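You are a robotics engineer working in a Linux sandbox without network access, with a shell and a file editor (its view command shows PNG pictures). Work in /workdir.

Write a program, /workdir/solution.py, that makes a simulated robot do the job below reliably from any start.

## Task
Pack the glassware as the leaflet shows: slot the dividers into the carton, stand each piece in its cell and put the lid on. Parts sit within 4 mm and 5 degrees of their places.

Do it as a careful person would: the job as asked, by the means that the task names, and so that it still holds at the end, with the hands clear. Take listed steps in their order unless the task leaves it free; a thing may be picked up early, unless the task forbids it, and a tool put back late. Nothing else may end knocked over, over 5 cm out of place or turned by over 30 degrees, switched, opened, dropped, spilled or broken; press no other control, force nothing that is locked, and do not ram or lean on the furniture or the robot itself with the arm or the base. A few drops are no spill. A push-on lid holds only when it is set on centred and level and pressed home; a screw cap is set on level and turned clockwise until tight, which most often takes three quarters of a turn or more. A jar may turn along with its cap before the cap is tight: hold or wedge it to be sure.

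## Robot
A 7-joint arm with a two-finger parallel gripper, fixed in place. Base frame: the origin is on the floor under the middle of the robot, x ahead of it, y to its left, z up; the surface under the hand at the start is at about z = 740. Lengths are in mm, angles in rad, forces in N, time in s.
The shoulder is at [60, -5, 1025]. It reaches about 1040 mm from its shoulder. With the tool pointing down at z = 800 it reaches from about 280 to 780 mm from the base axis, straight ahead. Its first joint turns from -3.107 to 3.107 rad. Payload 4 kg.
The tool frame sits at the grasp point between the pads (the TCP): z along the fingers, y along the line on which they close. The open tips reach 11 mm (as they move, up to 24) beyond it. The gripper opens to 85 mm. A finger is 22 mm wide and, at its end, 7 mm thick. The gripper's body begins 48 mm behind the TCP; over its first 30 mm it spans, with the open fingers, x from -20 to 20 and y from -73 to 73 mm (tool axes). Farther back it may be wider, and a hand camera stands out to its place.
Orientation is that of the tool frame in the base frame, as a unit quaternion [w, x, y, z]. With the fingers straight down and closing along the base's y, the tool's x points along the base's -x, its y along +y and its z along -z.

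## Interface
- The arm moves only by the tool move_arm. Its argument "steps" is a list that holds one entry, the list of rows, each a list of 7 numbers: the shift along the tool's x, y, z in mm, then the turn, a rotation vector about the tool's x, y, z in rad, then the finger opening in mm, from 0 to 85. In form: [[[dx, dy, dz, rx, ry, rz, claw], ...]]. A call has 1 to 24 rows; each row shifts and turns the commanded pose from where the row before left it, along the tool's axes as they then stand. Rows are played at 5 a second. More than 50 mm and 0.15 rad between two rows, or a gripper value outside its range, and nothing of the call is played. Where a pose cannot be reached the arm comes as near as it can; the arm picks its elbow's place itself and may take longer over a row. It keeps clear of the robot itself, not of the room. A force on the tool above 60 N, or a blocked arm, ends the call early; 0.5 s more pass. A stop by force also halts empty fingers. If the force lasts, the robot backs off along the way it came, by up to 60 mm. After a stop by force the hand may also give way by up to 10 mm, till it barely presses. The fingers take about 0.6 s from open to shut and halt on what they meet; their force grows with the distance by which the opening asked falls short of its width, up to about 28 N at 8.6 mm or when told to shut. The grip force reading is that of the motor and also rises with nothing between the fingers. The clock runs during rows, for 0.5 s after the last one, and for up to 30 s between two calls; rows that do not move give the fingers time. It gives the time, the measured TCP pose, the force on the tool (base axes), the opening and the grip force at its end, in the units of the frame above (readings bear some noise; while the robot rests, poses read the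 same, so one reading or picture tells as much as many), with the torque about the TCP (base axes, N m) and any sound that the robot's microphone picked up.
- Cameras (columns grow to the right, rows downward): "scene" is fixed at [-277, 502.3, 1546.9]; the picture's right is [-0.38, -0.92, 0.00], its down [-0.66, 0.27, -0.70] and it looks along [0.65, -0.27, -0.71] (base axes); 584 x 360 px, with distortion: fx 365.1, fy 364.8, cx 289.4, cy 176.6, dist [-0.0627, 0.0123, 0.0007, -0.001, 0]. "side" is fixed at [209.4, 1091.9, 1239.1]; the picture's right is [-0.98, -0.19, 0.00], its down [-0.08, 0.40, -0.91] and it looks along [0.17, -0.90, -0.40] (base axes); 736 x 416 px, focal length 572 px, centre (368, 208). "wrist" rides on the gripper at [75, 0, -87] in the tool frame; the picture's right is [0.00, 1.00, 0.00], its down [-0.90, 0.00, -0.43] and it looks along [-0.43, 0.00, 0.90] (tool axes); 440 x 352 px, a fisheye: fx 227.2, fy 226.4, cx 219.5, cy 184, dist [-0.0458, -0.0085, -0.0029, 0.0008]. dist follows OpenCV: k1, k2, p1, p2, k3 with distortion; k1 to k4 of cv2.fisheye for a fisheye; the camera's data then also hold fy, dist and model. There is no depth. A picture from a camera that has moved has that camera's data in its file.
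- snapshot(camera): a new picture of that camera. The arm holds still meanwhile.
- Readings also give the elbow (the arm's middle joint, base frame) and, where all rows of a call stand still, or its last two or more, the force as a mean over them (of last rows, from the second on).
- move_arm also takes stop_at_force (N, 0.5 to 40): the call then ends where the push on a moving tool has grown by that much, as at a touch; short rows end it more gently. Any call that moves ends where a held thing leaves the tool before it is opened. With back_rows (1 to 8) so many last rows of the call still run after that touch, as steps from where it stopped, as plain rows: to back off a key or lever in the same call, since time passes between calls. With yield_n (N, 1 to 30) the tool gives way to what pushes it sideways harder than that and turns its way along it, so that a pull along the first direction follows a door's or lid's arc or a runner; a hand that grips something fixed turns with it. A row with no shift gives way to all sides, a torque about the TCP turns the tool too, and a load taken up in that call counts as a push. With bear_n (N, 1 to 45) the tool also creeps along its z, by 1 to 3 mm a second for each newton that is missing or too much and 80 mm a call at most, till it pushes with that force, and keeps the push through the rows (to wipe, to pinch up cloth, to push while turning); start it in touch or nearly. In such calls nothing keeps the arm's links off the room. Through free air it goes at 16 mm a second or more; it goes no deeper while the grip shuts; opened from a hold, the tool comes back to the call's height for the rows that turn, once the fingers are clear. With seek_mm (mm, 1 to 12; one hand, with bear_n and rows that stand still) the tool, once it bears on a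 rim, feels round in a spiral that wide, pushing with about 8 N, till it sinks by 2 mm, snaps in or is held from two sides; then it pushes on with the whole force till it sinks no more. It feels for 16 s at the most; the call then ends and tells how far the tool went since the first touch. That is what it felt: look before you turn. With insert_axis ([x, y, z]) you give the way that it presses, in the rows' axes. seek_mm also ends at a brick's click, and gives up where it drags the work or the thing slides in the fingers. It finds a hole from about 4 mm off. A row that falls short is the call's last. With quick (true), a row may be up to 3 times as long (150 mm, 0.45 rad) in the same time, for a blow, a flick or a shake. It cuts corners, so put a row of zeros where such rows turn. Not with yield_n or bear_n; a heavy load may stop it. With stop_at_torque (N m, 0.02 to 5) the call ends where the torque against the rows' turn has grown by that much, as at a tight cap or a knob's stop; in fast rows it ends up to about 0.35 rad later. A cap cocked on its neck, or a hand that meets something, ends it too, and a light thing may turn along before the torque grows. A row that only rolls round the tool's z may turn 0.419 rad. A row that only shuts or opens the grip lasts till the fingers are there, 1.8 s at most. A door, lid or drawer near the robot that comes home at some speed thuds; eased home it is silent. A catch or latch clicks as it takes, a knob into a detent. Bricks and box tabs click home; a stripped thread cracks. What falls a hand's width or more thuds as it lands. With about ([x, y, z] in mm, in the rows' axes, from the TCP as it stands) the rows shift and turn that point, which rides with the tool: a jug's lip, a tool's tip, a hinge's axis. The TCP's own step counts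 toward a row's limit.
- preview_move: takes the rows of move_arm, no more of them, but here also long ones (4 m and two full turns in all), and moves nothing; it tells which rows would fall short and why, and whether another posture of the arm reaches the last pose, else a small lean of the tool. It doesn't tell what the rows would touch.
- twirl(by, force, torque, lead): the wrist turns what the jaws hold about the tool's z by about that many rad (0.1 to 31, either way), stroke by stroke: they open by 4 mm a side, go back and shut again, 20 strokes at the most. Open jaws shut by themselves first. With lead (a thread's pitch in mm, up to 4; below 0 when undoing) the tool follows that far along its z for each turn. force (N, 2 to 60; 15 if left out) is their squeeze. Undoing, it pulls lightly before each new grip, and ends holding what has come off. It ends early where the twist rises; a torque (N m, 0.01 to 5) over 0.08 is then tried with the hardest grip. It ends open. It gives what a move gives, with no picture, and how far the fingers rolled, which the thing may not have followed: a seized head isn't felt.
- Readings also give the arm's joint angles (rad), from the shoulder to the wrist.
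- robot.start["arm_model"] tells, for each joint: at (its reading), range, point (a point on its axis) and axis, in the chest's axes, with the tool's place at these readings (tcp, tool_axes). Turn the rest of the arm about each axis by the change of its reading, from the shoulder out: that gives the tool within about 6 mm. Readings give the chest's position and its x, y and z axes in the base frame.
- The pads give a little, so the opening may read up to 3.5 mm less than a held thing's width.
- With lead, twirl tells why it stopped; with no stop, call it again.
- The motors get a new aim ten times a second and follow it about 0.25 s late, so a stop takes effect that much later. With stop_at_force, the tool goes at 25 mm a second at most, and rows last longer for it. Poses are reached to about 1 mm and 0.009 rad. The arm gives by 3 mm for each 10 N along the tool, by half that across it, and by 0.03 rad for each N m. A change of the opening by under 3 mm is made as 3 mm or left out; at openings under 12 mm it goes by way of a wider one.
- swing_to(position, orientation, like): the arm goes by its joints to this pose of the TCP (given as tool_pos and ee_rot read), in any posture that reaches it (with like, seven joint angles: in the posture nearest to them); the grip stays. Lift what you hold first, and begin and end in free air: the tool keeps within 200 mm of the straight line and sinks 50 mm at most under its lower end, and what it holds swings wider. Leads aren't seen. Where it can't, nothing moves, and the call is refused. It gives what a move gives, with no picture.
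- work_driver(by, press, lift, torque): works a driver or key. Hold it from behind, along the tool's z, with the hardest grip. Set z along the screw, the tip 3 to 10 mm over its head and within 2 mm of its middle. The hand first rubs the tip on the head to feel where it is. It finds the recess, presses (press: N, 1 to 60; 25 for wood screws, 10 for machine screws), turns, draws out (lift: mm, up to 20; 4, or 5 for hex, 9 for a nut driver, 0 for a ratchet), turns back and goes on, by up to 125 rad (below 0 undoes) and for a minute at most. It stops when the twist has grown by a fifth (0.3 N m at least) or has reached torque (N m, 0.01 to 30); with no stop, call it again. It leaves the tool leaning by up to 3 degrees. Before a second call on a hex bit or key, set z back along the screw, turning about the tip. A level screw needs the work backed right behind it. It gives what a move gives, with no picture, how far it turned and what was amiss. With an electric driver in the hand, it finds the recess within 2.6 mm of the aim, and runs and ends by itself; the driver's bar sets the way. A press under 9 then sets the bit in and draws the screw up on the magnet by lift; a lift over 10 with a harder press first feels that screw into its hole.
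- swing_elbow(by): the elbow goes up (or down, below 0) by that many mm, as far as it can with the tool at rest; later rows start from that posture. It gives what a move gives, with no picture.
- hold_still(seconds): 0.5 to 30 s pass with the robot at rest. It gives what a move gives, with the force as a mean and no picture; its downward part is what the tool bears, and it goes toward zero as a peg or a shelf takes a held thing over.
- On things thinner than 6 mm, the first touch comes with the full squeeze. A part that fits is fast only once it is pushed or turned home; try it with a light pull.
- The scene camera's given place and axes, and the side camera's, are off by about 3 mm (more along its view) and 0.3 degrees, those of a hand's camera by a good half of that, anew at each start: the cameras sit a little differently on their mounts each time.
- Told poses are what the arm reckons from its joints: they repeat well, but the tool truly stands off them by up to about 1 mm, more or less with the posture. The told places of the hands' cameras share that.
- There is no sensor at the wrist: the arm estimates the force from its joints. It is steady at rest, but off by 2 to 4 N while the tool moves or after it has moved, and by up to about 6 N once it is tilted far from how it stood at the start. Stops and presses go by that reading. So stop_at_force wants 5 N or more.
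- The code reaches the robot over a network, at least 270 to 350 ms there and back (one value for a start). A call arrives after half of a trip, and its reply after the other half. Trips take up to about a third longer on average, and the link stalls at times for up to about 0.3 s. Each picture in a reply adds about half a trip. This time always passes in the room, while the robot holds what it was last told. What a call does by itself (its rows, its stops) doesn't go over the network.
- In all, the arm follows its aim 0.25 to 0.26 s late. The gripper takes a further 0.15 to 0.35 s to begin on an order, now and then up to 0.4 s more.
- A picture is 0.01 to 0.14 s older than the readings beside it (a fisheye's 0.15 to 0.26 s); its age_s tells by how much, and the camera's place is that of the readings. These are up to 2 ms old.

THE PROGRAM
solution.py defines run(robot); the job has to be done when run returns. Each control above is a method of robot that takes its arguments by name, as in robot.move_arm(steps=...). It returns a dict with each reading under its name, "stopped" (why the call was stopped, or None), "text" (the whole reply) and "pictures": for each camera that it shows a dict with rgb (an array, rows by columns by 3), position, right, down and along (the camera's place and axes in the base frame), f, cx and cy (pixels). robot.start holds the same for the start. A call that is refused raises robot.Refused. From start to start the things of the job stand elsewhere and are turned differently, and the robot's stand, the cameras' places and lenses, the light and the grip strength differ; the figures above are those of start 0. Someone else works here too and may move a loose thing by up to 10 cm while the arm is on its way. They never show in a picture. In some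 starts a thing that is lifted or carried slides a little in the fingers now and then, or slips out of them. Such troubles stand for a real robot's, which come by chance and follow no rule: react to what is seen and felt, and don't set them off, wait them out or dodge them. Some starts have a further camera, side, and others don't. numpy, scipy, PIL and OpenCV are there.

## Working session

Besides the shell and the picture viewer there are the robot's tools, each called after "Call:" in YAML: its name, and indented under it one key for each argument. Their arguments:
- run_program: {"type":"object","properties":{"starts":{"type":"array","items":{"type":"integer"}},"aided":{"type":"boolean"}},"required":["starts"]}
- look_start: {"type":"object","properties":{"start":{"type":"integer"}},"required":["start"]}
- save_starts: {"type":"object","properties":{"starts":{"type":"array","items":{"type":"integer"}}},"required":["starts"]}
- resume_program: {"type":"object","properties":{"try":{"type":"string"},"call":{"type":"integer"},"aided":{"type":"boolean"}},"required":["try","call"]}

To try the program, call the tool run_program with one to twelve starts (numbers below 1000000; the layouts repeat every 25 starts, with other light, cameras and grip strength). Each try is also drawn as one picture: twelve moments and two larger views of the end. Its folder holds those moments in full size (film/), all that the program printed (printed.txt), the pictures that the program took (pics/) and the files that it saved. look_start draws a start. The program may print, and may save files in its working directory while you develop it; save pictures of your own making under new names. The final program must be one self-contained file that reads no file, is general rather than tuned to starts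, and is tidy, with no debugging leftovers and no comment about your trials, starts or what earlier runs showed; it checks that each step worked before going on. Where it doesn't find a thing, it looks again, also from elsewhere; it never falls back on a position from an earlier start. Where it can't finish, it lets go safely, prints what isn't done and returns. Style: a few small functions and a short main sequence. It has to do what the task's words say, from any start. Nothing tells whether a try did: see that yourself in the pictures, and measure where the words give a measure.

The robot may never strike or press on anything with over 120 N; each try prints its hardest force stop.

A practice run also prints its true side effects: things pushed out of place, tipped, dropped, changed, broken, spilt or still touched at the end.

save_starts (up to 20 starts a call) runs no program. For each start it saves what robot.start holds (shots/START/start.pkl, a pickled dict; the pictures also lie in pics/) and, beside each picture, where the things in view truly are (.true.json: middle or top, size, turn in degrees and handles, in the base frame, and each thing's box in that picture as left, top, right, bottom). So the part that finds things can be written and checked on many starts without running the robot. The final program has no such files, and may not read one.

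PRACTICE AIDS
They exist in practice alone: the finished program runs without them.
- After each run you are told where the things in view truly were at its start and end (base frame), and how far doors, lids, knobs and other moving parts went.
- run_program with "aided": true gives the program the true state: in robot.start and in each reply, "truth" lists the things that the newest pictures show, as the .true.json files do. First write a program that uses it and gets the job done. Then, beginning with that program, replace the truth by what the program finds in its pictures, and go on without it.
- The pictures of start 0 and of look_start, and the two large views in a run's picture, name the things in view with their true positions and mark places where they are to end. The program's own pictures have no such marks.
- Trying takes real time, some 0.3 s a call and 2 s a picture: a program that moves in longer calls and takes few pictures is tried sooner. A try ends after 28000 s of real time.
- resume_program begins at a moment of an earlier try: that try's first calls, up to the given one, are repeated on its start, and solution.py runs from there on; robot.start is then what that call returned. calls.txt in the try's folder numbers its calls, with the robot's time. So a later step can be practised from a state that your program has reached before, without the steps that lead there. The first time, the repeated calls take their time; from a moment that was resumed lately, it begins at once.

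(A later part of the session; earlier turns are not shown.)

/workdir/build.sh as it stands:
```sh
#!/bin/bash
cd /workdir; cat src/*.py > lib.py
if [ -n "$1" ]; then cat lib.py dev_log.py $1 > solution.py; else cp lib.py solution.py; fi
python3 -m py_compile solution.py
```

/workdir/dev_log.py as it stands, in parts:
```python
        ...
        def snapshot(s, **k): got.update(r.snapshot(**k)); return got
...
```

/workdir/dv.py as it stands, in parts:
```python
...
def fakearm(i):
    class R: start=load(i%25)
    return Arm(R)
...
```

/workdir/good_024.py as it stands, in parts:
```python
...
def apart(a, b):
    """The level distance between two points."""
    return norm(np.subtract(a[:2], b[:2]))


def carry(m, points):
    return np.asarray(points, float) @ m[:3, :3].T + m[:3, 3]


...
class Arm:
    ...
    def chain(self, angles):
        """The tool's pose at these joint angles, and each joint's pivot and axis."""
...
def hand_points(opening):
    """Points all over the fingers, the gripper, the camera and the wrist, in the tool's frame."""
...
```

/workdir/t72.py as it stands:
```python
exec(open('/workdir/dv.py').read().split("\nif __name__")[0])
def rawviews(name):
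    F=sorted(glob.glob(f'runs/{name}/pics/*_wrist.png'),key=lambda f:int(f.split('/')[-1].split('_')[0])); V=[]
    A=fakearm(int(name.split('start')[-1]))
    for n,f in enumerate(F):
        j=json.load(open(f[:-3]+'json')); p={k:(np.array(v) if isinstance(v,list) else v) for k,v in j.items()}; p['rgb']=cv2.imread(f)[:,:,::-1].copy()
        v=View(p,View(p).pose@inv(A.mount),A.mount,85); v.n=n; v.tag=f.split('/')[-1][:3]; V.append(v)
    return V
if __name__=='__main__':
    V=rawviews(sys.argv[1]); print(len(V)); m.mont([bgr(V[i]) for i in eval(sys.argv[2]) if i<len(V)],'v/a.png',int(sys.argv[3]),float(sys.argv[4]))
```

View /workdir/v/a.png

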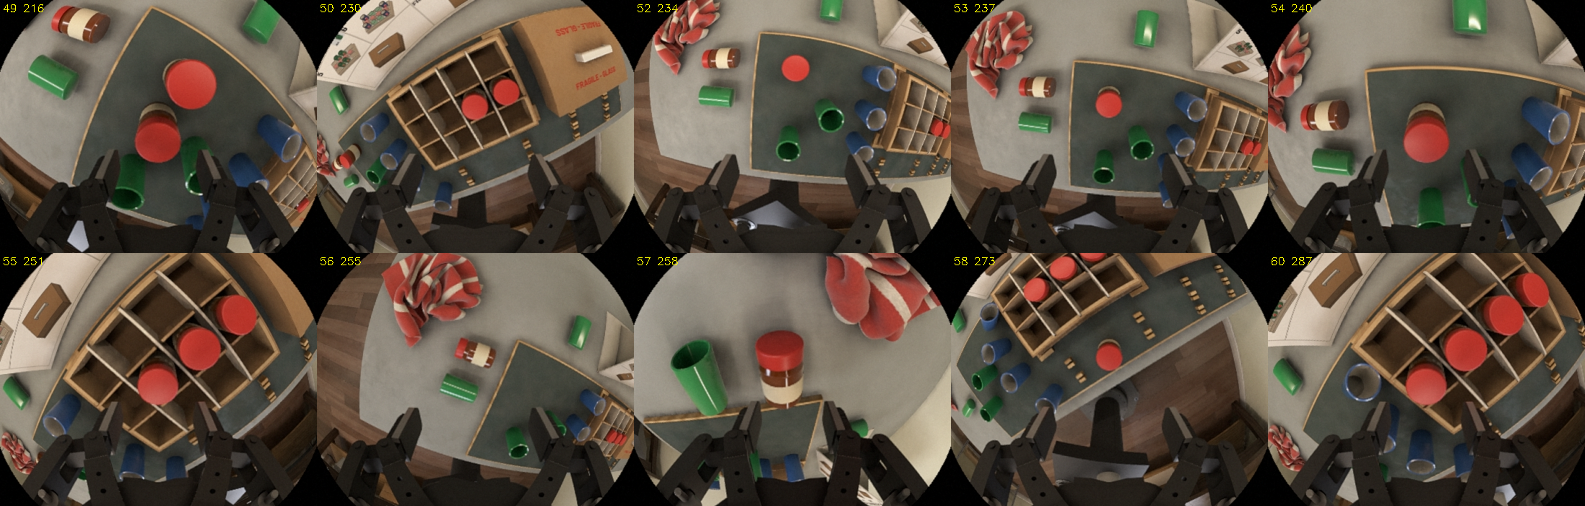

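```bash
cd /workdir && cat > solution.py <<'E'
def run(robot):
    s=robot.start
    print({k:s[k] for k in ('tool_pos','ee_rot','joint angles','elbow','grip_width','wrist_force') if k in s}); print(s.get('text','')[:500])
    r=robot.snapshot(camera='scene')
    print([(t['centre'],t['tilt']) for t in r['truth'] if 'beaker' in t['name']] if isinstance(r['truth'],list) else r['truth'])
E
```

```text
(no output)
```

Call:
resume_program:
  try: "024_start7023"
  call: 223
  aided: true

```text
start 7023: the program ran to its end; ended at 443 s after 1 calls; force stops 0; side effects: cells jar0 is still touched; picture: runs/025_start7023/film.png
truly, at the start (base frame, mm): long divider strip middle [530.0, 78.0, 782.0], turned -45.0 degrees; long divider strip middle [559.0, 106.0, 782.0], turned -45.0 degrees; short divider strip middle [725.0, -131.0, 782.0], turned -45.0 degrees; short divider strip middle [750.0, -106.0, 782.0], turned -45.0 degrees; short divider strip middle [774.0, -81.0, 782.0], turned -45.0 degrees; small beaker middle [419.0, 197.0, 792.0], turned 13.0 degrees; small beaker middle [460.0, 283.0, 792.0], turned -45.0 degrees; small beaker middle [516.0, 339.0, 792.0], turned -45.0 degrees; small beaker middle [573.0, 396.0, 792.0], turned -45.0 degrees; cordial glass middle [276.0, 557.0, 761.0], turned -144.0 degrees; cordial glass middle [344.0, 387.0, 792.0], turned -10.0 degrees; cordial glass middle [442.0, 391.0, 792.0], turned -40.0 degrees; cordial glass middle [591.0, 568.0, 762.0], turned 135.0 degrees; spice jar middle [340.0, 615.0, 762.0], turned 46.0 degrees; spice jar middle [506.0, 443.0, 792.0], turned -152.0 degrees; spice jar middle [403.0, 453.0, 792.0], turned -45.0 degrees
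truly, at the end (base frame, mm): long divider strip middle [645.0, 193.0, 786.0], turned -45.0 degrees; long divider strip middle [685.0, 234.0, 786.0], turned -45.0 degrees; short divider strip middle [665.0, 214.0, 786.0], turned 45.0 degrees; short divider strip middle [625.0, 255.0, 786.0], turned 45.0 degrees; short divider strip middle [706.0, 173.0, 786.0], turned 45.0 degrees; small beaker middle [419.0, 197.0, 792.0], turned 13.0 degrees; small beaker middle [460.0, 283.0, 792.0], turned -45.0 degrees; small beaker middle [516.0, 339.0, 792.0], turned -45.0 degrees; small beaker middle [573.0, 396.0, 792.0], turned -45.0 degrees; cordial glass middle [276.0, 557.0, 761.0], turned -144.0 degrees; cordial glass middle [344.0, 387.0, 792.0], turned -10.0 degrees; cordial glass middle [442.0, 391.0, 792.0], turned -40.0 degrees; cordial glass middle [591.0, 568.0, 762.0], turned 135.0 degrees; spice jar middle [340.0, 615.0, 920.0], turned 46.0 degrees; spice jar middle [724.0, 152.0, 796.0], turned -152.0 degrees; spice jar middle [684.0, 193.0, 796.0], turned -118.0 degrees
{'tool_pos': [329.6, 621.1, 935.1], 'ee_rot': [0.219, 0.391, 0.894, 0.015], 'joint angles': [1.386, 1.058, 0.127, 0.564, 0.332, 1.567, 0.988], 'elbow': [133.0, 360.0, 1229.8], 'grip_width': 44.0, 'wrist_force': [0.3, -1.9, -0.9]}
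time: 442.4
tool_pos: [329.6, 621.1, 935.1]
ee_rot: [0.219, 0.391, 0.894, 0.015]
wrist_force: [0.3, -1.9, -0.9]
moment: [0.34, 0.17, -0.02]
grip_width: 44.0
grip_force: 25.2
joint angles: [1.386, 1.058, 0.127, 0.564, 0.332, 1.567, 0.988]
elbow: [133.0, 360.0, 1229.8]
joints allow a turn about the tool's z of: [4.189, -2.094]
chest position: [-0.2, -0.0, 1024.8]
chest axes: [[1.0, 0.0, 0.0], [0.0, 1.0, -0.0001], [0.0, 0.0001, 1.0]]
[([419.0, 197.0, 792.0], 0), ([460.0, 283.0, 792.0], 0), ([516.0, 339.0, 792.0], 0), ([573.0, 396.0, 792.0], 0)]
```

Call:
resume_program:
  try: "024_start7023"
  call: 224
  aided: true

```text
start 7023: the program ran to its end; ended at 451 s after 1 calls; force stops 0; side effects: cells jar0 is still touched; picture: runs/026_start7023/film.png
truly, at the start (base frame, mm): long divider strip middle [530.0, 78.0, 782.0], turned -45.0 degrees; long divider strip middle [559.0, 106.0, 782.0], turned -45.0 degrees; short divider strip middle [725.0, -131.0, 782.0], turned -45.0 degrees; short divider strip middle [750.0, -106.0, 782.0], turned -45.0 degrees; short divider strip middle [774.0, -81.0, 782.0], turned -45.0 degrees; small beaker middle [419.0, 197.0, 792.0], turned 13.0 degrees; small beaker middle [460.0, 283.0, 792.0], turned -45.0 degrees; small beaker middle [516.0, 339.0, 792.0], turned -45.0 degrees; small beaker middle [573.0, 396.0, 792.0], turned -45.0 degrees; cordial glass middle [276.0, 557.0, 761.0], turned -144.0 degrees; cordial glass middle [344.0, 387.0, 792.0], turned -10.0 degrees; cordial glass middle [442.0, 391.0, 792.0], turned -40.0 degrees; cordial glass middle [591.0, 568.0, 762.0], turned 135.0 degrees; spice jar middle [340.0, 615.0, 762.0], turned 46.0 degrees; spice jar middle [506.0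, 443.0, 792.0], turned -152.0 degrees; spice jar middle [403.0, 453.0, 792.0], turned -45.0 degrees
truly, at the end (base frame, mm): long divider strip middle [645.0, 193.0, 786.0], turned -45.0 degrees; long divider strip middle [685.0, 234.0, 786.0], turned -45.0 degrees; short divider strip middle [665.0, 214.0, 786.0], turned 45.0 degrees; short divider strip middle [625.0, 255.0, 786.0], turned 45.0 degrees; short divider strip middle [706.0, 173.0, 786.0], turned 45.0 degrees; small beaker middle [419.0, 197.0, 792.0], turned 13.0 degrees; small beaker middle [460.0, 283.0, 792.0], turned -45.0 degrees; small beaker middle [516.0, 339.0, 792.0], turned -45.0 degrees; small beaker middle [573.0, 396.0, 792.0], turned -45.0 degrees; cordial glass middle [276.0, 557.0, 761.0], turned -144.0 degrees; cordial glass middle [344.0, 387.0, 792.0], turned -10.0 degrees; cordial glass middle [442.0, 391.0, 792.0], turned -40.0 degrees; cordial glass middle [591.0, 568.0, 762.0], turned 135.0 degrees; spice jar middle [541.0, 91.0, 923.0], turned -15.0 degrees; spice jar middle [724.0, 152.0, 796.0], turned -152.0 degrees; spice jar middle [684.0, 193.0, 796.0], turned -118.0 degrees
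{'tool_pos': [546.1, 76.0, 934.5], 'ee_rot': [-0.45, 0.489, 0.674, 0.321], 'joint angles': [-0.504, 1.061, -0.38, 1.192, -0.616, 1.639, 2.272], 'elbow': [378.0, -182.0, 1231.8], 'grip_width': 44.0, 'wrist_force': [0.1, 1.2, -0.6]}
time: 450.4
tool_pos: [546.1, 76.0, 934.5]
ee_rot: [-0.45, 0.489, 0.674, 0.321]
wrist_force: [0.1, 1.2, -0.6]
moment: [-0.04, -0.17, 0.05]
grip_width: 44.0
grip_force: 25.2
joint angles: [-0.504, 1.061, -0.38, 1.192, -0.616, 1.639, 2.272]
elbow: [378.0, -182.0, 1231.8]
chest position: [-0.2, -0.1, 1024.8]
chest axes: [[1.0, 0.0, 0.0], [0.0, 1.0, 0.0], [0.0, 0.0, 1.0]]
[([419.0, 197.0, 792.0], 0), ([460.0, 283.0, 792.0], 0), ([516.0, 339.0, 792.0], 0), ([573.0, 396.0, 792.0], 0)]
```

```bash
cd /workdir && cat > solution.py <<'E'
def run(robot):
    s=robot.start
    print({k:s[k] for k in ('tool_pos','ee_rot','joint angles','elbow') if k in s})
    r=robot.snapshot(camera='scene')
    print([(t['centre'],t['tilt']) for t in r['truth'] if 'beaker' in t['name']])
E
python3 t72.py 024_start7023 "[50,58,59]" 3 1.2
```

```text
200
```

View /workdir/v/a.png

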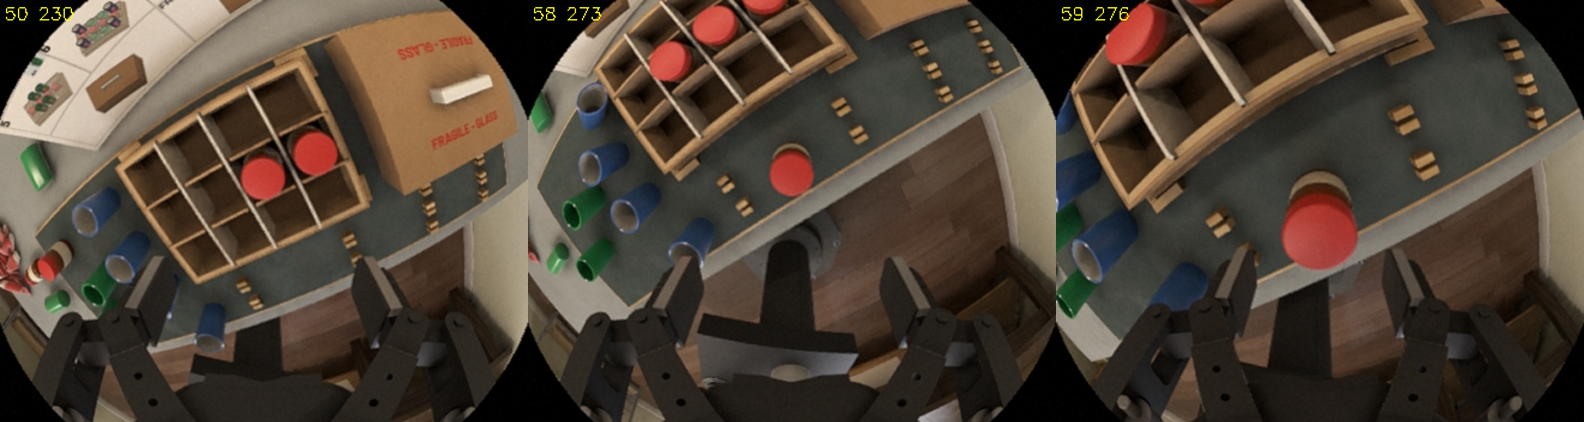

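Call:
resume_program:
  try: "024_start7023"
  call: 230
  aided: true

```text
start 7023: the program ran to its end; ended at 471 s after 1 calls; force stops 0; side effects: none; picture: runs/027_start7023/film.png
truly, at the start (base frame, mm): long divider strip middle [530.0, 78.0, 782.0], turned -45.0 degrees; long divider strip middle [559.0, 106.0, 782.0], turned -45.0 degrees; short divider strip middle [725.0, -131.0, 782.0], turned -45.0 degrees; short divider strip middle [750.0, -106.0, 782.0], turned -45.0 degrees; short divider strip middle [774.0, -81.0, 782.0], turned -45.0 degrees; small beaker middle [419.0, 197.0, 792.0], turned 13.0 degrees; small beaker middle [460.0, 283.0, 792.0], turned -45.0 degrees; small beaker middle [516.0, 339.0, 792.0], turned -45.0 degrees; small beaker middle [573.0, 396.0, 792.0], turned -45.0 degrees; cordial glass middle [276.0, 557.0, 761.0], turned -144.0 degrees; cordial glass middle [344.0, 387.0, 792.0], turned -10.0 degrees; cordial glass middle [442.0, 391.0, 792.0], turned -40.0 degrees; cordial glass middle [591.0, 568.0, 762.0], turned 135.0 degrees; spice jar middle [340.0, 615.0, 762.0], turned 46.0 degrees; spice jar middle [506.0, 443.0, 792.0], turned -152.0 degrees; spice jar middle [403.0, 453.0, 792.0], turned -45.0 degrees
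truly, at the end (base frame, mm): long divider strip middle [645.0, 193.0, 786.0], turned -45.0 degrees; long divider strip middle [685.0, 234.0, 786.0], turned -45.0 degrees; short divider strip middle [665.0, 214.0, 786.0], turned 45.0 degrees; short divider strip middle [625.0, 255.0, 786.0], turned 45.0 degrees; short divider strip middle [706.0, 173.0, 786.0], turned 45.0 degrees; small beaker middle [419.0, 197.0, 792.0], turned 13.0 degrees; small beaker middle [460.0, 283.0, 792.0], turned -45.0 degrees; small beaker middle [516.0, 339.0, 792.0], turned -45.0 degrees; small beaker middle [573.0, 396.0, 792.0], turned -45.0 degrees; cordial glass middle [276.0, 557.0, 761.0], turned -144.0 degrees; cordial glass middle [344.0, 387.0, 792.0], turned -10.0 degrees; cordial glass middle [442.0, 391.0, 792.0], turned -40.0 degrees; cordial glass middle [591.0, 568.0, 762.0], turned 135.0 degrees; spice jar middle [541.0, 89.0, 792.0], turned -16.0 degrees; spice jar middle [724.0, 152.0, 796.0], turned -152.0 degrees; spice jar middle [684.0, 193.0, 796.0], turned -118.0 degrees
{'tool_pos': [540.8, 90.0, 1000.1], 'ee_rot': [0.002, 0.995, 0.095, 0.001], 'joint angles': [0.188, 0.463, 0.007, 1.403, 0.0, 1.274, 0.009], 'elbow': [246.0, 30.0, 1400.8]}
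[([419.0, 197.0, 792.0], 0), ([460.0, 283.0, 792.0], 0), ([516.0, 339.0, 792.0], 0), ([573.0, 396.0, 792.0], 0)]
```

```bash
cd /workdir && cp good_024.py solution.py && ./build.sh x_none.py && python3 - <<'E'
exec(open('/workdir/t72.py').read().split("\nif __name__")[0])
A=fakearm(23)
a=np.array([1.386, 1.058, 0.127, 0.564, 0.332, 1.567, 0.988]); b=np.array([-0.504, 1.061, -0.38, 1.192, -0.616, 1.639, 2.272])
T0=A.chain(a)[0]; jar=inv(T0)@np.r_[340,615,920,1]
for t in np.linspace(0,1,11):
    T,P,_=A.chain(a+(b-a)*t); H=carry(T,hand_points(44))
    print(round(t,1),T[:3,3].round(),'jar',(T@jar)[:3].round(),'low',H[:,2].min().round(),'d',round(apart((T@jar),(573,396))))
E
```

```text
0.0 [330. 620. 935.] jar [340. 615. 920.] low 906.0 d 320
0.1 [391. 559. 902.] jar [397. 552. 885.] low 877.0 d 235
0.2 [436. 494. 875.] jar [438. 487. 858.] low 849.0 d 162
0.3 [467. 431. 857.] jar [466. 425. 840.] low 828.0 d 110
0.4 [488. 372. 847.] jar [484. 367. 829.] low 816.0 d 93
0.5 [503. 318. 845.] jar [496. 315. 828.] low 812.0 d 111
0.6 [514. 268. 850.] jar [505. 269. 834.] low 817.0 d 144
0.7 [523. 221. 863.] jar [513. 225. 847.] low 831.0 d 181
0.8 [531. 175. 882.] jar [522. 183. 867.] low 853.0 d 219
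0.9 [539. 127. 906.] jar [532. 139. 893.] low 881.0 d 260
1.0 [546.  76. 935.] jar [541.  91. 924.] low 916.0 d 307
```

```bash
cd /workdir && cat > solution.py <<'E'
def run(robot):
    print(robot.start.get('text','')[:700])
E
awk '$2>100 && $2<420 {printf "%s:%s%s ", $1,int($2),substr($4,1,2)}' runs/024_start7014/calls.txt; python3 t72.py 024_start7014 "range(14,56)" 7 0.5
```

```text
49:100mo 50:102mo 51:102sn 52:105mo 53:107mo 54:109mo 55:109sn 56:111mo 57:114mo 58:116mo 59:118mo 60:119mo 61:121mo 62:123sw 63:124mo 64:125sn 65:126mo 66:127sn 67:129mo 68:132sw 69:133mo 70:133sn 71:135mo 72:135sn 73:138mo 74:140sw 75:141mo 76:141sn 77:143mo 78:143sn 79:146mo 80:148mo 81:150mo 82:150sn 83:152mo 84:154mo 85:155mo 86:156sn 87:157mo 88:161mo 89:162mo 90:164mo 91:164sn 92:166mo 93:170mo 94:172mo 95:173mo 96:173sn 97:175mo 98:180mo 99:181mo 100:182mo 101:183sn 102:184mo 103:190mo 104:191mo 105:192mo 106:194mo 107:194sn 108:196mo 109:201mo 110:203mo 111:204mo 112:206mo 113:207mo 114:210mo 115:211sw 116:213mo 117:213sn 118:215mo 119:215sn 120:217mo 121:220sw 122:221mo 123:222sn 124:223mo 125:224sn 126:226mo 127:228sw 128:229mo 129:229sn 130:231mo 131:232sn 132:235mo 133:237mo 134:238mo 135:239sn 136:241mo 137:242mo 138:244mo 139:244sn 140:246mo 141:250mo 142:251mo 143:254mo 144:255mo 145:258mo 146:259sw 147:261mo 148:261sn 149:262mo 150:263sn 151:265mo 152:268sw 153:269mo 154:270sn 155:271mo 156:272sn 157:274mo 158:277mo 159:278mo 160:279sn 161:281mo 162:285mo 163:286mo 164:287sn 165:289mo 166:292mo 167:294mo 168:297mo 169:299mo 170:301mo 171:303sw 172:304mo 173:305sn 174:306mo 175:307sn 176:309mo 177:314sw 178:315mo 179:316sn 180:317mo 181:318sn 182:321mo 183:323mo 184:325mo 185:325sn 186:327mo 187:331mo 188:333mo 189:333sn 190:335mo 191:339mo 192:340mo 193:343mo 194:344mo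 195:347mo 196:349sw 197:350mo 198:351sn 199:352mo 200:353sn 201:355mo 202:359sw 203:360sn 204:364sw 205:365mo 206:366sn 207:369mo 208:371mo 209:374mo 210:375mo 211:377mo 212:380mo 213:382mo 214:384mo 215:385mo 216:388sw 217:389sn 218:393sw 219:394mo 220:395sn 221:396mo 222:397sn 223:400mo 224:402mo 225:404mo 226:404sn 227:406mo 228:410mo 229:411mo 230:412sn 231:414mo 232:417mo 233:418mo 109
```

View /workdir/v/a.png

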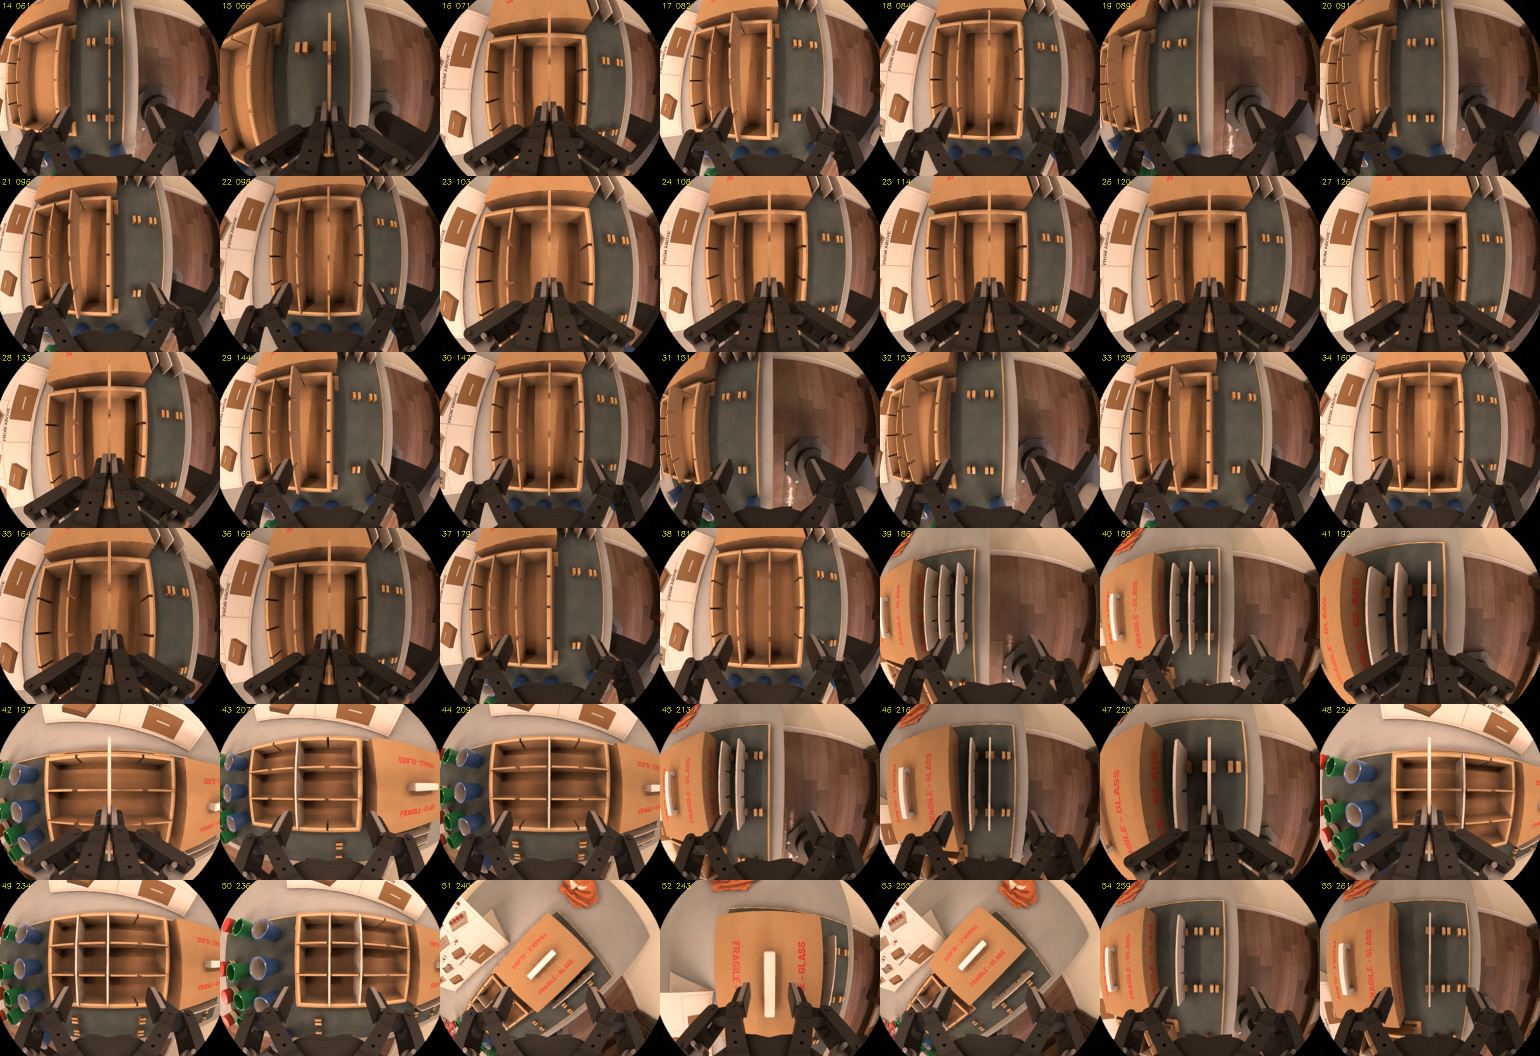

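Call:
resume_program:
  try: "024_start7023"
  call: 188

```text
start 7023: the program ran to its end; ended at 373 s after 0 calls; force stops 0; side effects: none; picture: runs/028_start7023/film.png
truly, at the start (base frame, mm): long divider strip middle [530.0, 78.0, 782.0], turned -45.0 degrees; long divider strip middle [559.0, 106.0, 782.0], turned -45.0 degrees; short divider strip middle [725.0, -131.0, 782.0], turned -45.0 degrees; short divider strip middle [750.0, -106.0, 782.0], turned -45.0 degrees; short divider strip middle [774.0, -81.0, 782.0], turned -45.0 degrees; small beaker middle [419.0, 197.0, 792.0], turned 13.0 degrees; small beaker middle [460.0, 283.0, 792.0], turned -45.0 degrees; small beaker middle [516.0, 339.0, 792.0], turned -45.0 degrees; small beaker middle [573.0, 396.0, 792.0], turned -45.0 degrees; cordial glass middle [276.0, 557.0, 761.0], turned -144.0 degrees; cordial glass middle [344.0, 387.0, 792.0], turned -10.0 degrees; cordial glass middle [442.0, 391.0, 792.0], turned -40.0 degrees; cordial glass middle [591.0, 568.0, 762.0], turned 135.0 degrees; spice jar middle [340.0, 615.0, 762.0], turned 46.0 degrees; spice jar middle [506.0, 443.0, 792.0], turned -152.0 degrees; spice jar middle [403.0, 453.0, 792.0], turned -45.0 degrees
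truly, at the end (base frame, mm): long divider strip middle [645.0, 193.0, 786.0], turned -45.0 degrees; long divider strip middle [685.0, 234.0, 786.0], turned -45.0 degrees; short divider strip middle [665.0, 214.0, 786.0], turned 45.0 degrees; short divider strip middle [625.0, 255.0, 786.0], turned 45.0 degrees; short divider strip middle [706.0, 173.0, 786.0], turned 45.0 degrees; small beaker middle [419.0, 197.0, 792.0], turned 13.0 degrees; small beaker middle [460.0, 283.0, 792.0], turned -45.0 degrees; small beaker middle [516.0, 339.0, 792.0], turned -45.0 degrees; small beaker middle [573.0, 396.0, 792.0], turned -45.0 degrees; cordial glass middle [276.0, 557.0, 761.0], turned -144.0 degrees; cordial glass middle [344.0, 387.0, 792.0], turned -10.0 degrees; cordial glass middle [442.0, 391.0, 792.0], turned -40.0 degrees; cordial glass middle [591.0, 568.0, 762.0], turned 135.0 degrees; spice jar middle [340.0, 615.0, 762.0], turned 46.0 degrees; spice jar middle [724.0, 152.0, 796.0], turned -152.0 degrees; spice jar middle [684.0, 193.0, 796.0], turned -118.0 degrees
time: 373.2
tool_pos: [685.2, 193.0, 846.0]
ee_rot: [0.001, 1.0, -0.001, 0.003]
wrist_force: [1.5, 0.4, 2.4]
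mean force: [1.43, 0.32, 2.44]
moment: [-0.09, 0.33, 0.0]
grip_width: 58.0
grip_force: 0.1
joint angles: [0.398, 1.002, 0.265, 0.894, -0.23, 1.265, -0.185]
elbow: [390.0, 133.2, 1249.8]
joints allow a turn about the tool's z of: [3.142, -3.665]
chest position: [-0.2, -0.1, 1024.8]
chest axes: [[1.0, 0.0, 0.0], [0.0, 1.0, 0.0], [0.0, 0.0, 1.0]]
```

Call:
resume_program:
  try: "024_start7023"
  call: 189

```text
start 7023: the program ran to its end; ended at 375 s after 0 calls; force stops 0; side effects: none; picture: runs/029_start7023/film.png
truly, at the start (base frame, mm): long divider strip middle [530.0, 78.0, 782.0], turned -45.0 degrees; long divider strip middle [559.0, 106.0, 782.0], turned -45.0 degrees; short divider strip middle [725.0, -131.0, 782.0], turned -45.0 degrees; short divider strip middle [750.0, -106.0, 782.0], turned -45.0 degrees; short divider strip middle [774.0, -81.0, 782.0], turned -45.0 degrees; small beaker middle [419.0, 197.0, 792.0], turned 13.0 degrees; small beaker middle [460.0, 283.0, 792.0], turned -45.0 degrees; small beaker middle [516.0, 339.0, 792.0], turned -45.0 degrees; small beaker middle [573.0, 396.0, 792.0], turned -45.0 degrees; cordial glass middle [276.0, 557.0, 761.0], turned -144.0 degrees; cordial glass middle [344.0, 387.0, 792.0], turned -10.0 degrees; cordial glass middle [442.0, 391.0, 792.0], turned -40.0 degrees; cordial glass middle [591.0, 568.0, 762.0], turned 135.0 degrees; spice jar middle [340.0, 615.0, 762.0], turned 46.0 degrees; spice jar middle [506.0, 443.0, 792.0], turned -152.0 degrees; spice jar middle [403.0, 453.0, 792.0], turned -45.0 degrees
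truly, at the end (base frame, mm): long divider strip middle [645.0, 193.0, 786.0], turned -45.0 degrees; long divider strip middle [685.0, 234.0, 786.0], turned -45.0 degrees; short divider strip middle [665.0, 214.0, 786.0], turned 45.0 degrees; short divider strip middle [625.0, 255.0, 786.0], turned 45.0 degrees; short divider strip middle [706.0, 173.0, 786.0], turned 45.0 degrees; small beaker middle [419.0, 197.0, 792.0], turned 13.0 degrees; small beaker middle [460.0, 283.0, 792.0], turned -45.0 degrees; small beaker middle [516.0, 339.0, 792.0], turned -45.0 degrees; small beaker middle [573.0, 396.0, 792.0], turned -45.0 degrees; cordial glass middle [276.0, 557.0, 761.0], turned -144.0 degrees; cordial glass middle [344.0, 387.0, 792.0], turned -10.0 degrees; cordial glass middle [442.0, 391.0, 792.0], turned -40.0 degrees; cordial glass middle [591.0, 568.0, 762.0], turned 135.0 degrees; spice jar middle [340.0, 615.0, 762.0], turned 46.0 degrees; spice jar middle [724.0, 152.0, 796.0], turned -152.0 degrees; spice jar middle [684.0, 193.0, 796.0], turned -118.0 degrees
time: 375.0
tool_pos: [685.6, 193.6, 926.5]
ee_rot: [0.002, 1.0, -0.001, 0.0]
wrist_force: [0.6, -1.0, 0.2]
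moment: [0.18, 0.11, -0.03]
grip_width: 58.0
grip_force: 0.1
joint angles: [0.386, 0.953, 0.267, 0.733, -0.215, 1.477, -0.208]
elbow: [381.0, 124.0, 1266.8]
joints allow a turn about the tool's z of: [2.967, -3.491]
chest position: [-0.2, -0.1, 1024.8]
chest axes: [[1.0, 0.0, 0.0], [0.0, 1.0, 0.0], [0.0, 0.0, 1.0]]
```

Call:
resume_program:
  try: "024_start7014"
  call: 213

```text
start 7014: the program ran to its end; ended at 383 s after 0 calls; force stops 0; side effects: none; picture: runs/030_start7014/film.png
truly, at the start (base frame, mm): long divider strip middle [495.0, 113.0, 782.0], turned -45.0 degrees; long divider strip middle [523.0, 141.0, 782.0], turned -45.0 degrees; short divider strip middle [689.0, -95.0, 782.0], turned -45.0 degrees; short divider strip middle [714.0, -71.0, 782.0], turned -45.0 degrees; short divider strip middle [739.0, -46.0, 782.0], turned -45.0 degrees; small beaker middle [354.0, 226.0, 792.0], turned -33.0 degrees; small beaker middle [424.0, 318.0, 792.0], turned -45.0 degrees; small beaker middle [481.0, 375.0, 792.0], turned -45.0 degrees; small beaker middle [537.0, 431.0, 792.0], turned -45.0 degrees; cordial glass middle [306.0, 339.0, 792.0], turned 46.0 degrees; cordial glass middle [368.0, 375.0, 792.0], turned -45.0 degrees; cordial glass middle [404.0, 439.0, 792.0], turned 43.0 degrees; cordial glass middle [496.0, 503.0, 792.0], turned 79.0 degrees; spice jar middle [210.0, 398.0, 792.0], turned 93.0 degrees; spice jar middle [311.0, 431.0, 792.0], turned -45.0 degrees; spice jar middle [368.0, 488.0, 792.0], turned -45.0 degrees
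truly, at the end (base frame, mm): long divider strip middle [609.0, 228.0, 786.0], turned -45.0 degrees; long divider strip middle [649.0, 268.0, 786.0], turned -45.0 degrees; short divider strip middle [629.0, 248.0, 786.0], turned 45.0 degrees; short divider strip middle [588.0, 288.0, 786.0], turned 45.0 degrees; short divider strip middle [739.0, -46.0, 782.0], turned -45.0 degrees; small beaker middle [354.0, 226.0, 792.0], turned -33.0 degrees; small beaker middle [424.0, 318.0, 792.0], turned -45.0 degrees; small beaker middle [481.0, 375.0, 792.0], turned -45.0 degrees; small beaker middle [537.0, 431.0, 792.0], turned -45.0 degrees; cordial glass middle [306.0, 339.0, 792.0], turned 46.0 degrees; cordial glass middle [368.0, 375.0, 792.0], turned -45.0 degrees; cordial glass middle [404.0, 439.0, 792.0], turned 43.0 degrees; cordial glass middle [496.0, 503.0, 792.0], turned 79.0 degrees; spice jar middle [210.0, 398.0, 792.0], turned 93.0 degrees; spice jar middle [311.0, 431.0, 792.0], turned -45.0 degrees; spice jar middle [368.0, 488.0, 792.0], turned -45.0 degrees
time: 382.7
tool_pos: [837.6, 83.6, 911.4]
ee_rot: [0.07, 0.922, -0.341, 0.169]
wrist_force: [1.2, -0.4, -0.3]
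moment: [0.04, 0.08, -0.05]
grip_width: 85.1
grip_force: 0.0
joint angles: [0.23, 1.311, 0.447, 0.031, -0.143, 1.587, -0.888]
elbow: [457.9, 86.9, 1131.0]
out of reach, approached as far as the arm can: row 2 (row 2: joint 4 at its end (1 is at the shoulder); short by 9.0 mm and 0.0 rad)
joints allow a turn about the tool's z of: [2.094, -3.84]
chest position: [0.1, 0.1, 1024.9]
chest axes: [[1.0, 0.0, 0.0], [0.0, 1.0, 0.0], [0.0, 0.0, 1.0]]
```

```bash
cd /workdir && awk '$2>415 && $2<500 {printf "%s:%s%s ", $1,$2,substr($4,1,2)}' runs/024_start7014/calls.txt; echo; sed -n 204,217p runs/024_start7014/calls.txt | tr '\n' ';'; grep -h SHORT runs/0{17,18,20,21,22}*/notes.txt | grep -v "left the tool" | grep -vE "touch|pushed|force" | cut -c1-200 | head -20
```

```text
232:417.7mo 233:418.9mo 234:422.0mo 235:423.4mo 236:425.7mo 237:427.9sw 238:429.1mo 239:429.4sn 240:431.2mo 241:431.5sn 242:433.9mo 243:440.3sw 244:440.7sn 245:451.1sw 246:451.4sn 247:458.4sw 248:458.7sn 249:462.9sw 250:463.3sn 251:468.6sw 252:468.9sn 253:473.4sw 254:473.7sn 255:479.1sw 256:479.4sn 257:483.9sw 258:484.2sn 259:490.4sw 260:492.1mo 261:492.4sn 262:493.9mo 263:496.1mo 264:497.6mo 265:499.6mo 
204 364.3 s swing_to;205 365.7 s move_arm;206 366.1 s snapshot;207 369.3 s move_arm;208 371.5 s move_arm;209 374.4 s move_arm;210 375.9 s move_arm;211 377.6 s move_arm;212 380.1 s move_arm;213 382.7 s move_arm;214 384.0 s move_arm;215 385.3 s move_arm;216 388.9 s swing_to;217 389.2 s snapshot;218 v26 SHORT [-7.8 1.2 17.3 | 5 4 2] None F [0.0, 1.4, 0.1] w 85.3 out of reach, approached as far as the arm can: row 4 (row 4: joint 4 at its end (1 is at the shoulder); short by 20.0 mm and 0.0 ra
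168 v22 SHORT [-3.6 -0.9 6.0 | -0 -0 -0] None F [0.2, -1.3, 0.6] w 16.8
```

```bash
cd /workdir && cat > solution.py <<'E'
def run(robot):
    r=robot.snapshot(camera='scene')
    print([(t['centre'],t['tilt'],t['yaw']) for t in r['truth'] if 'beaker' in t['name']])
E
sed -n 395,420p runs/024_start7023/calls.txt | awk '{printf "%s:%s%s ", $1,$2,substr($4,1,2)}'
```

```text
395:846.8mo 396:848.5mo 397:848.8sn 398:850.3mo 399:852.9sw 400:855.3mo 401:855.6sn 402:861.6sw 403:861.9sn 404:867.0sw 405:868.6mo 406:868.9sn 407:870.3mo 408:872.5mo 409:873.9mo 410:875.9mo 411:878.7mo 412:884.3mo 413:885.3mo 414:886.7mo 415:888.3mo 416:888.5sn 417:890.1mo 418:893.2sw 419:894.8mo 420:895.1sn 
```

Call:
resume_program:
  try: "024_start7023"
  call: 420
  aided: true

```text
start 7023: the program ran to its end; ended at 893 s after 1 calls; force stops 0; side effects: none; picture: runs/031_start7023/film.png
truly, at the start (base frame, mm): long divider strip middle [530.0, 78.0, 782.0], turned -45.0 degrees; long divider strip middle [559.0, 106.0, 782.0], turned -45.0 degrees; short divider strip middle [725.0, -131.0, 782.0], turned -45.0 degrees; short divider strip middle [750.0, -106.0, 782.0], turned -45.0 degrees; short divider strip middle [774.0, -81.0, 782.0], turned -45.0 degrees; small beaker middle [419.0, 197.0, 792.0], turned 13.0 degrees; small beaker middle [460.0, 283.0, 792.0], turned -45.0 degrees; small beaker middle [516.0, 339.0, 792.0], turned -45.0 degrees; small beaker middle [573.0, 396.0, 792.0], turned -45.0 degrees; cordial glass middle [276.0, 557.0, 761.0], turned -144.0 degrees; cordial glass middle [344.0, 387.0, 792.0], turned -10.0 degrees; cordial glass middle [442.0, 391.0, 792.0], turned -40.0 degrees; cordial glass middle [591.0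, 568.0, 762.0], turned 135.0 degrees; spice jar middle [340.0, 615.0, 762.0], turned 46.0 degrees; spice jar middle [506.0, 443.0, 792.0], turned -152.0 degrees; spice jar middle [403.0, 453.0, 792.0], turned -45.0 degrees
truly, at the end (base frame, mm): long divider strip middle [644.0, 194.0, 786.0], turned -45.0 degrees; long divider strip middle [685.0, 234.0, 786.0], turned -45.0 degrees; short divider strip middle [665.0, 214.0, 786.0], turned 45.0 degrees; short divider strip middle [624.0, 254.0, 786.0], turned 45.0 degrees; short divider strip middle [705.0, 173.0, 786.0], turned 45.0 degrees; small beaker middle [419.0, 197.0, 792.0], turned 13.0 degrees; small beaker middle [466.0, 273.0, 792.0], turned -46.0 degrees; small beaker middle [468.0, 372.0, 776.0], turned -114.0 degrees; small beaker middle [573.0, 396.0, 792.0], turned -45.0 degrees; cordial glass middle [606.0, 194.0, 796.0], turned 101.0 degrees; cordial glass middle [644.0, 154.0, 796.0], turned -72.0 degrees; cordial glass middle [726.0, 234.0, 796.0], turned -70.0 degrees; cordial glass middle [686.0, 275.0, 796.0], turned -137.0 degrees; spice jar middle [603.0, 273.0, 796.0], turned -31.0 degrees; spice jar middle [724.0, 152.0, 796.0], turned -152.0 degrees; spice jar middle [684.0, 193.0, 796.0], turned -118.0 degrees
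[([419.0, 197.0, 792.0], 0, 13.0), ([466.0, 273.0, 792.0], 0, -46.0), ([468.0, 372.0, 776.0], 88, -114.0), ([573.0, 396.0, 792.0], 0, -45.0)]
```

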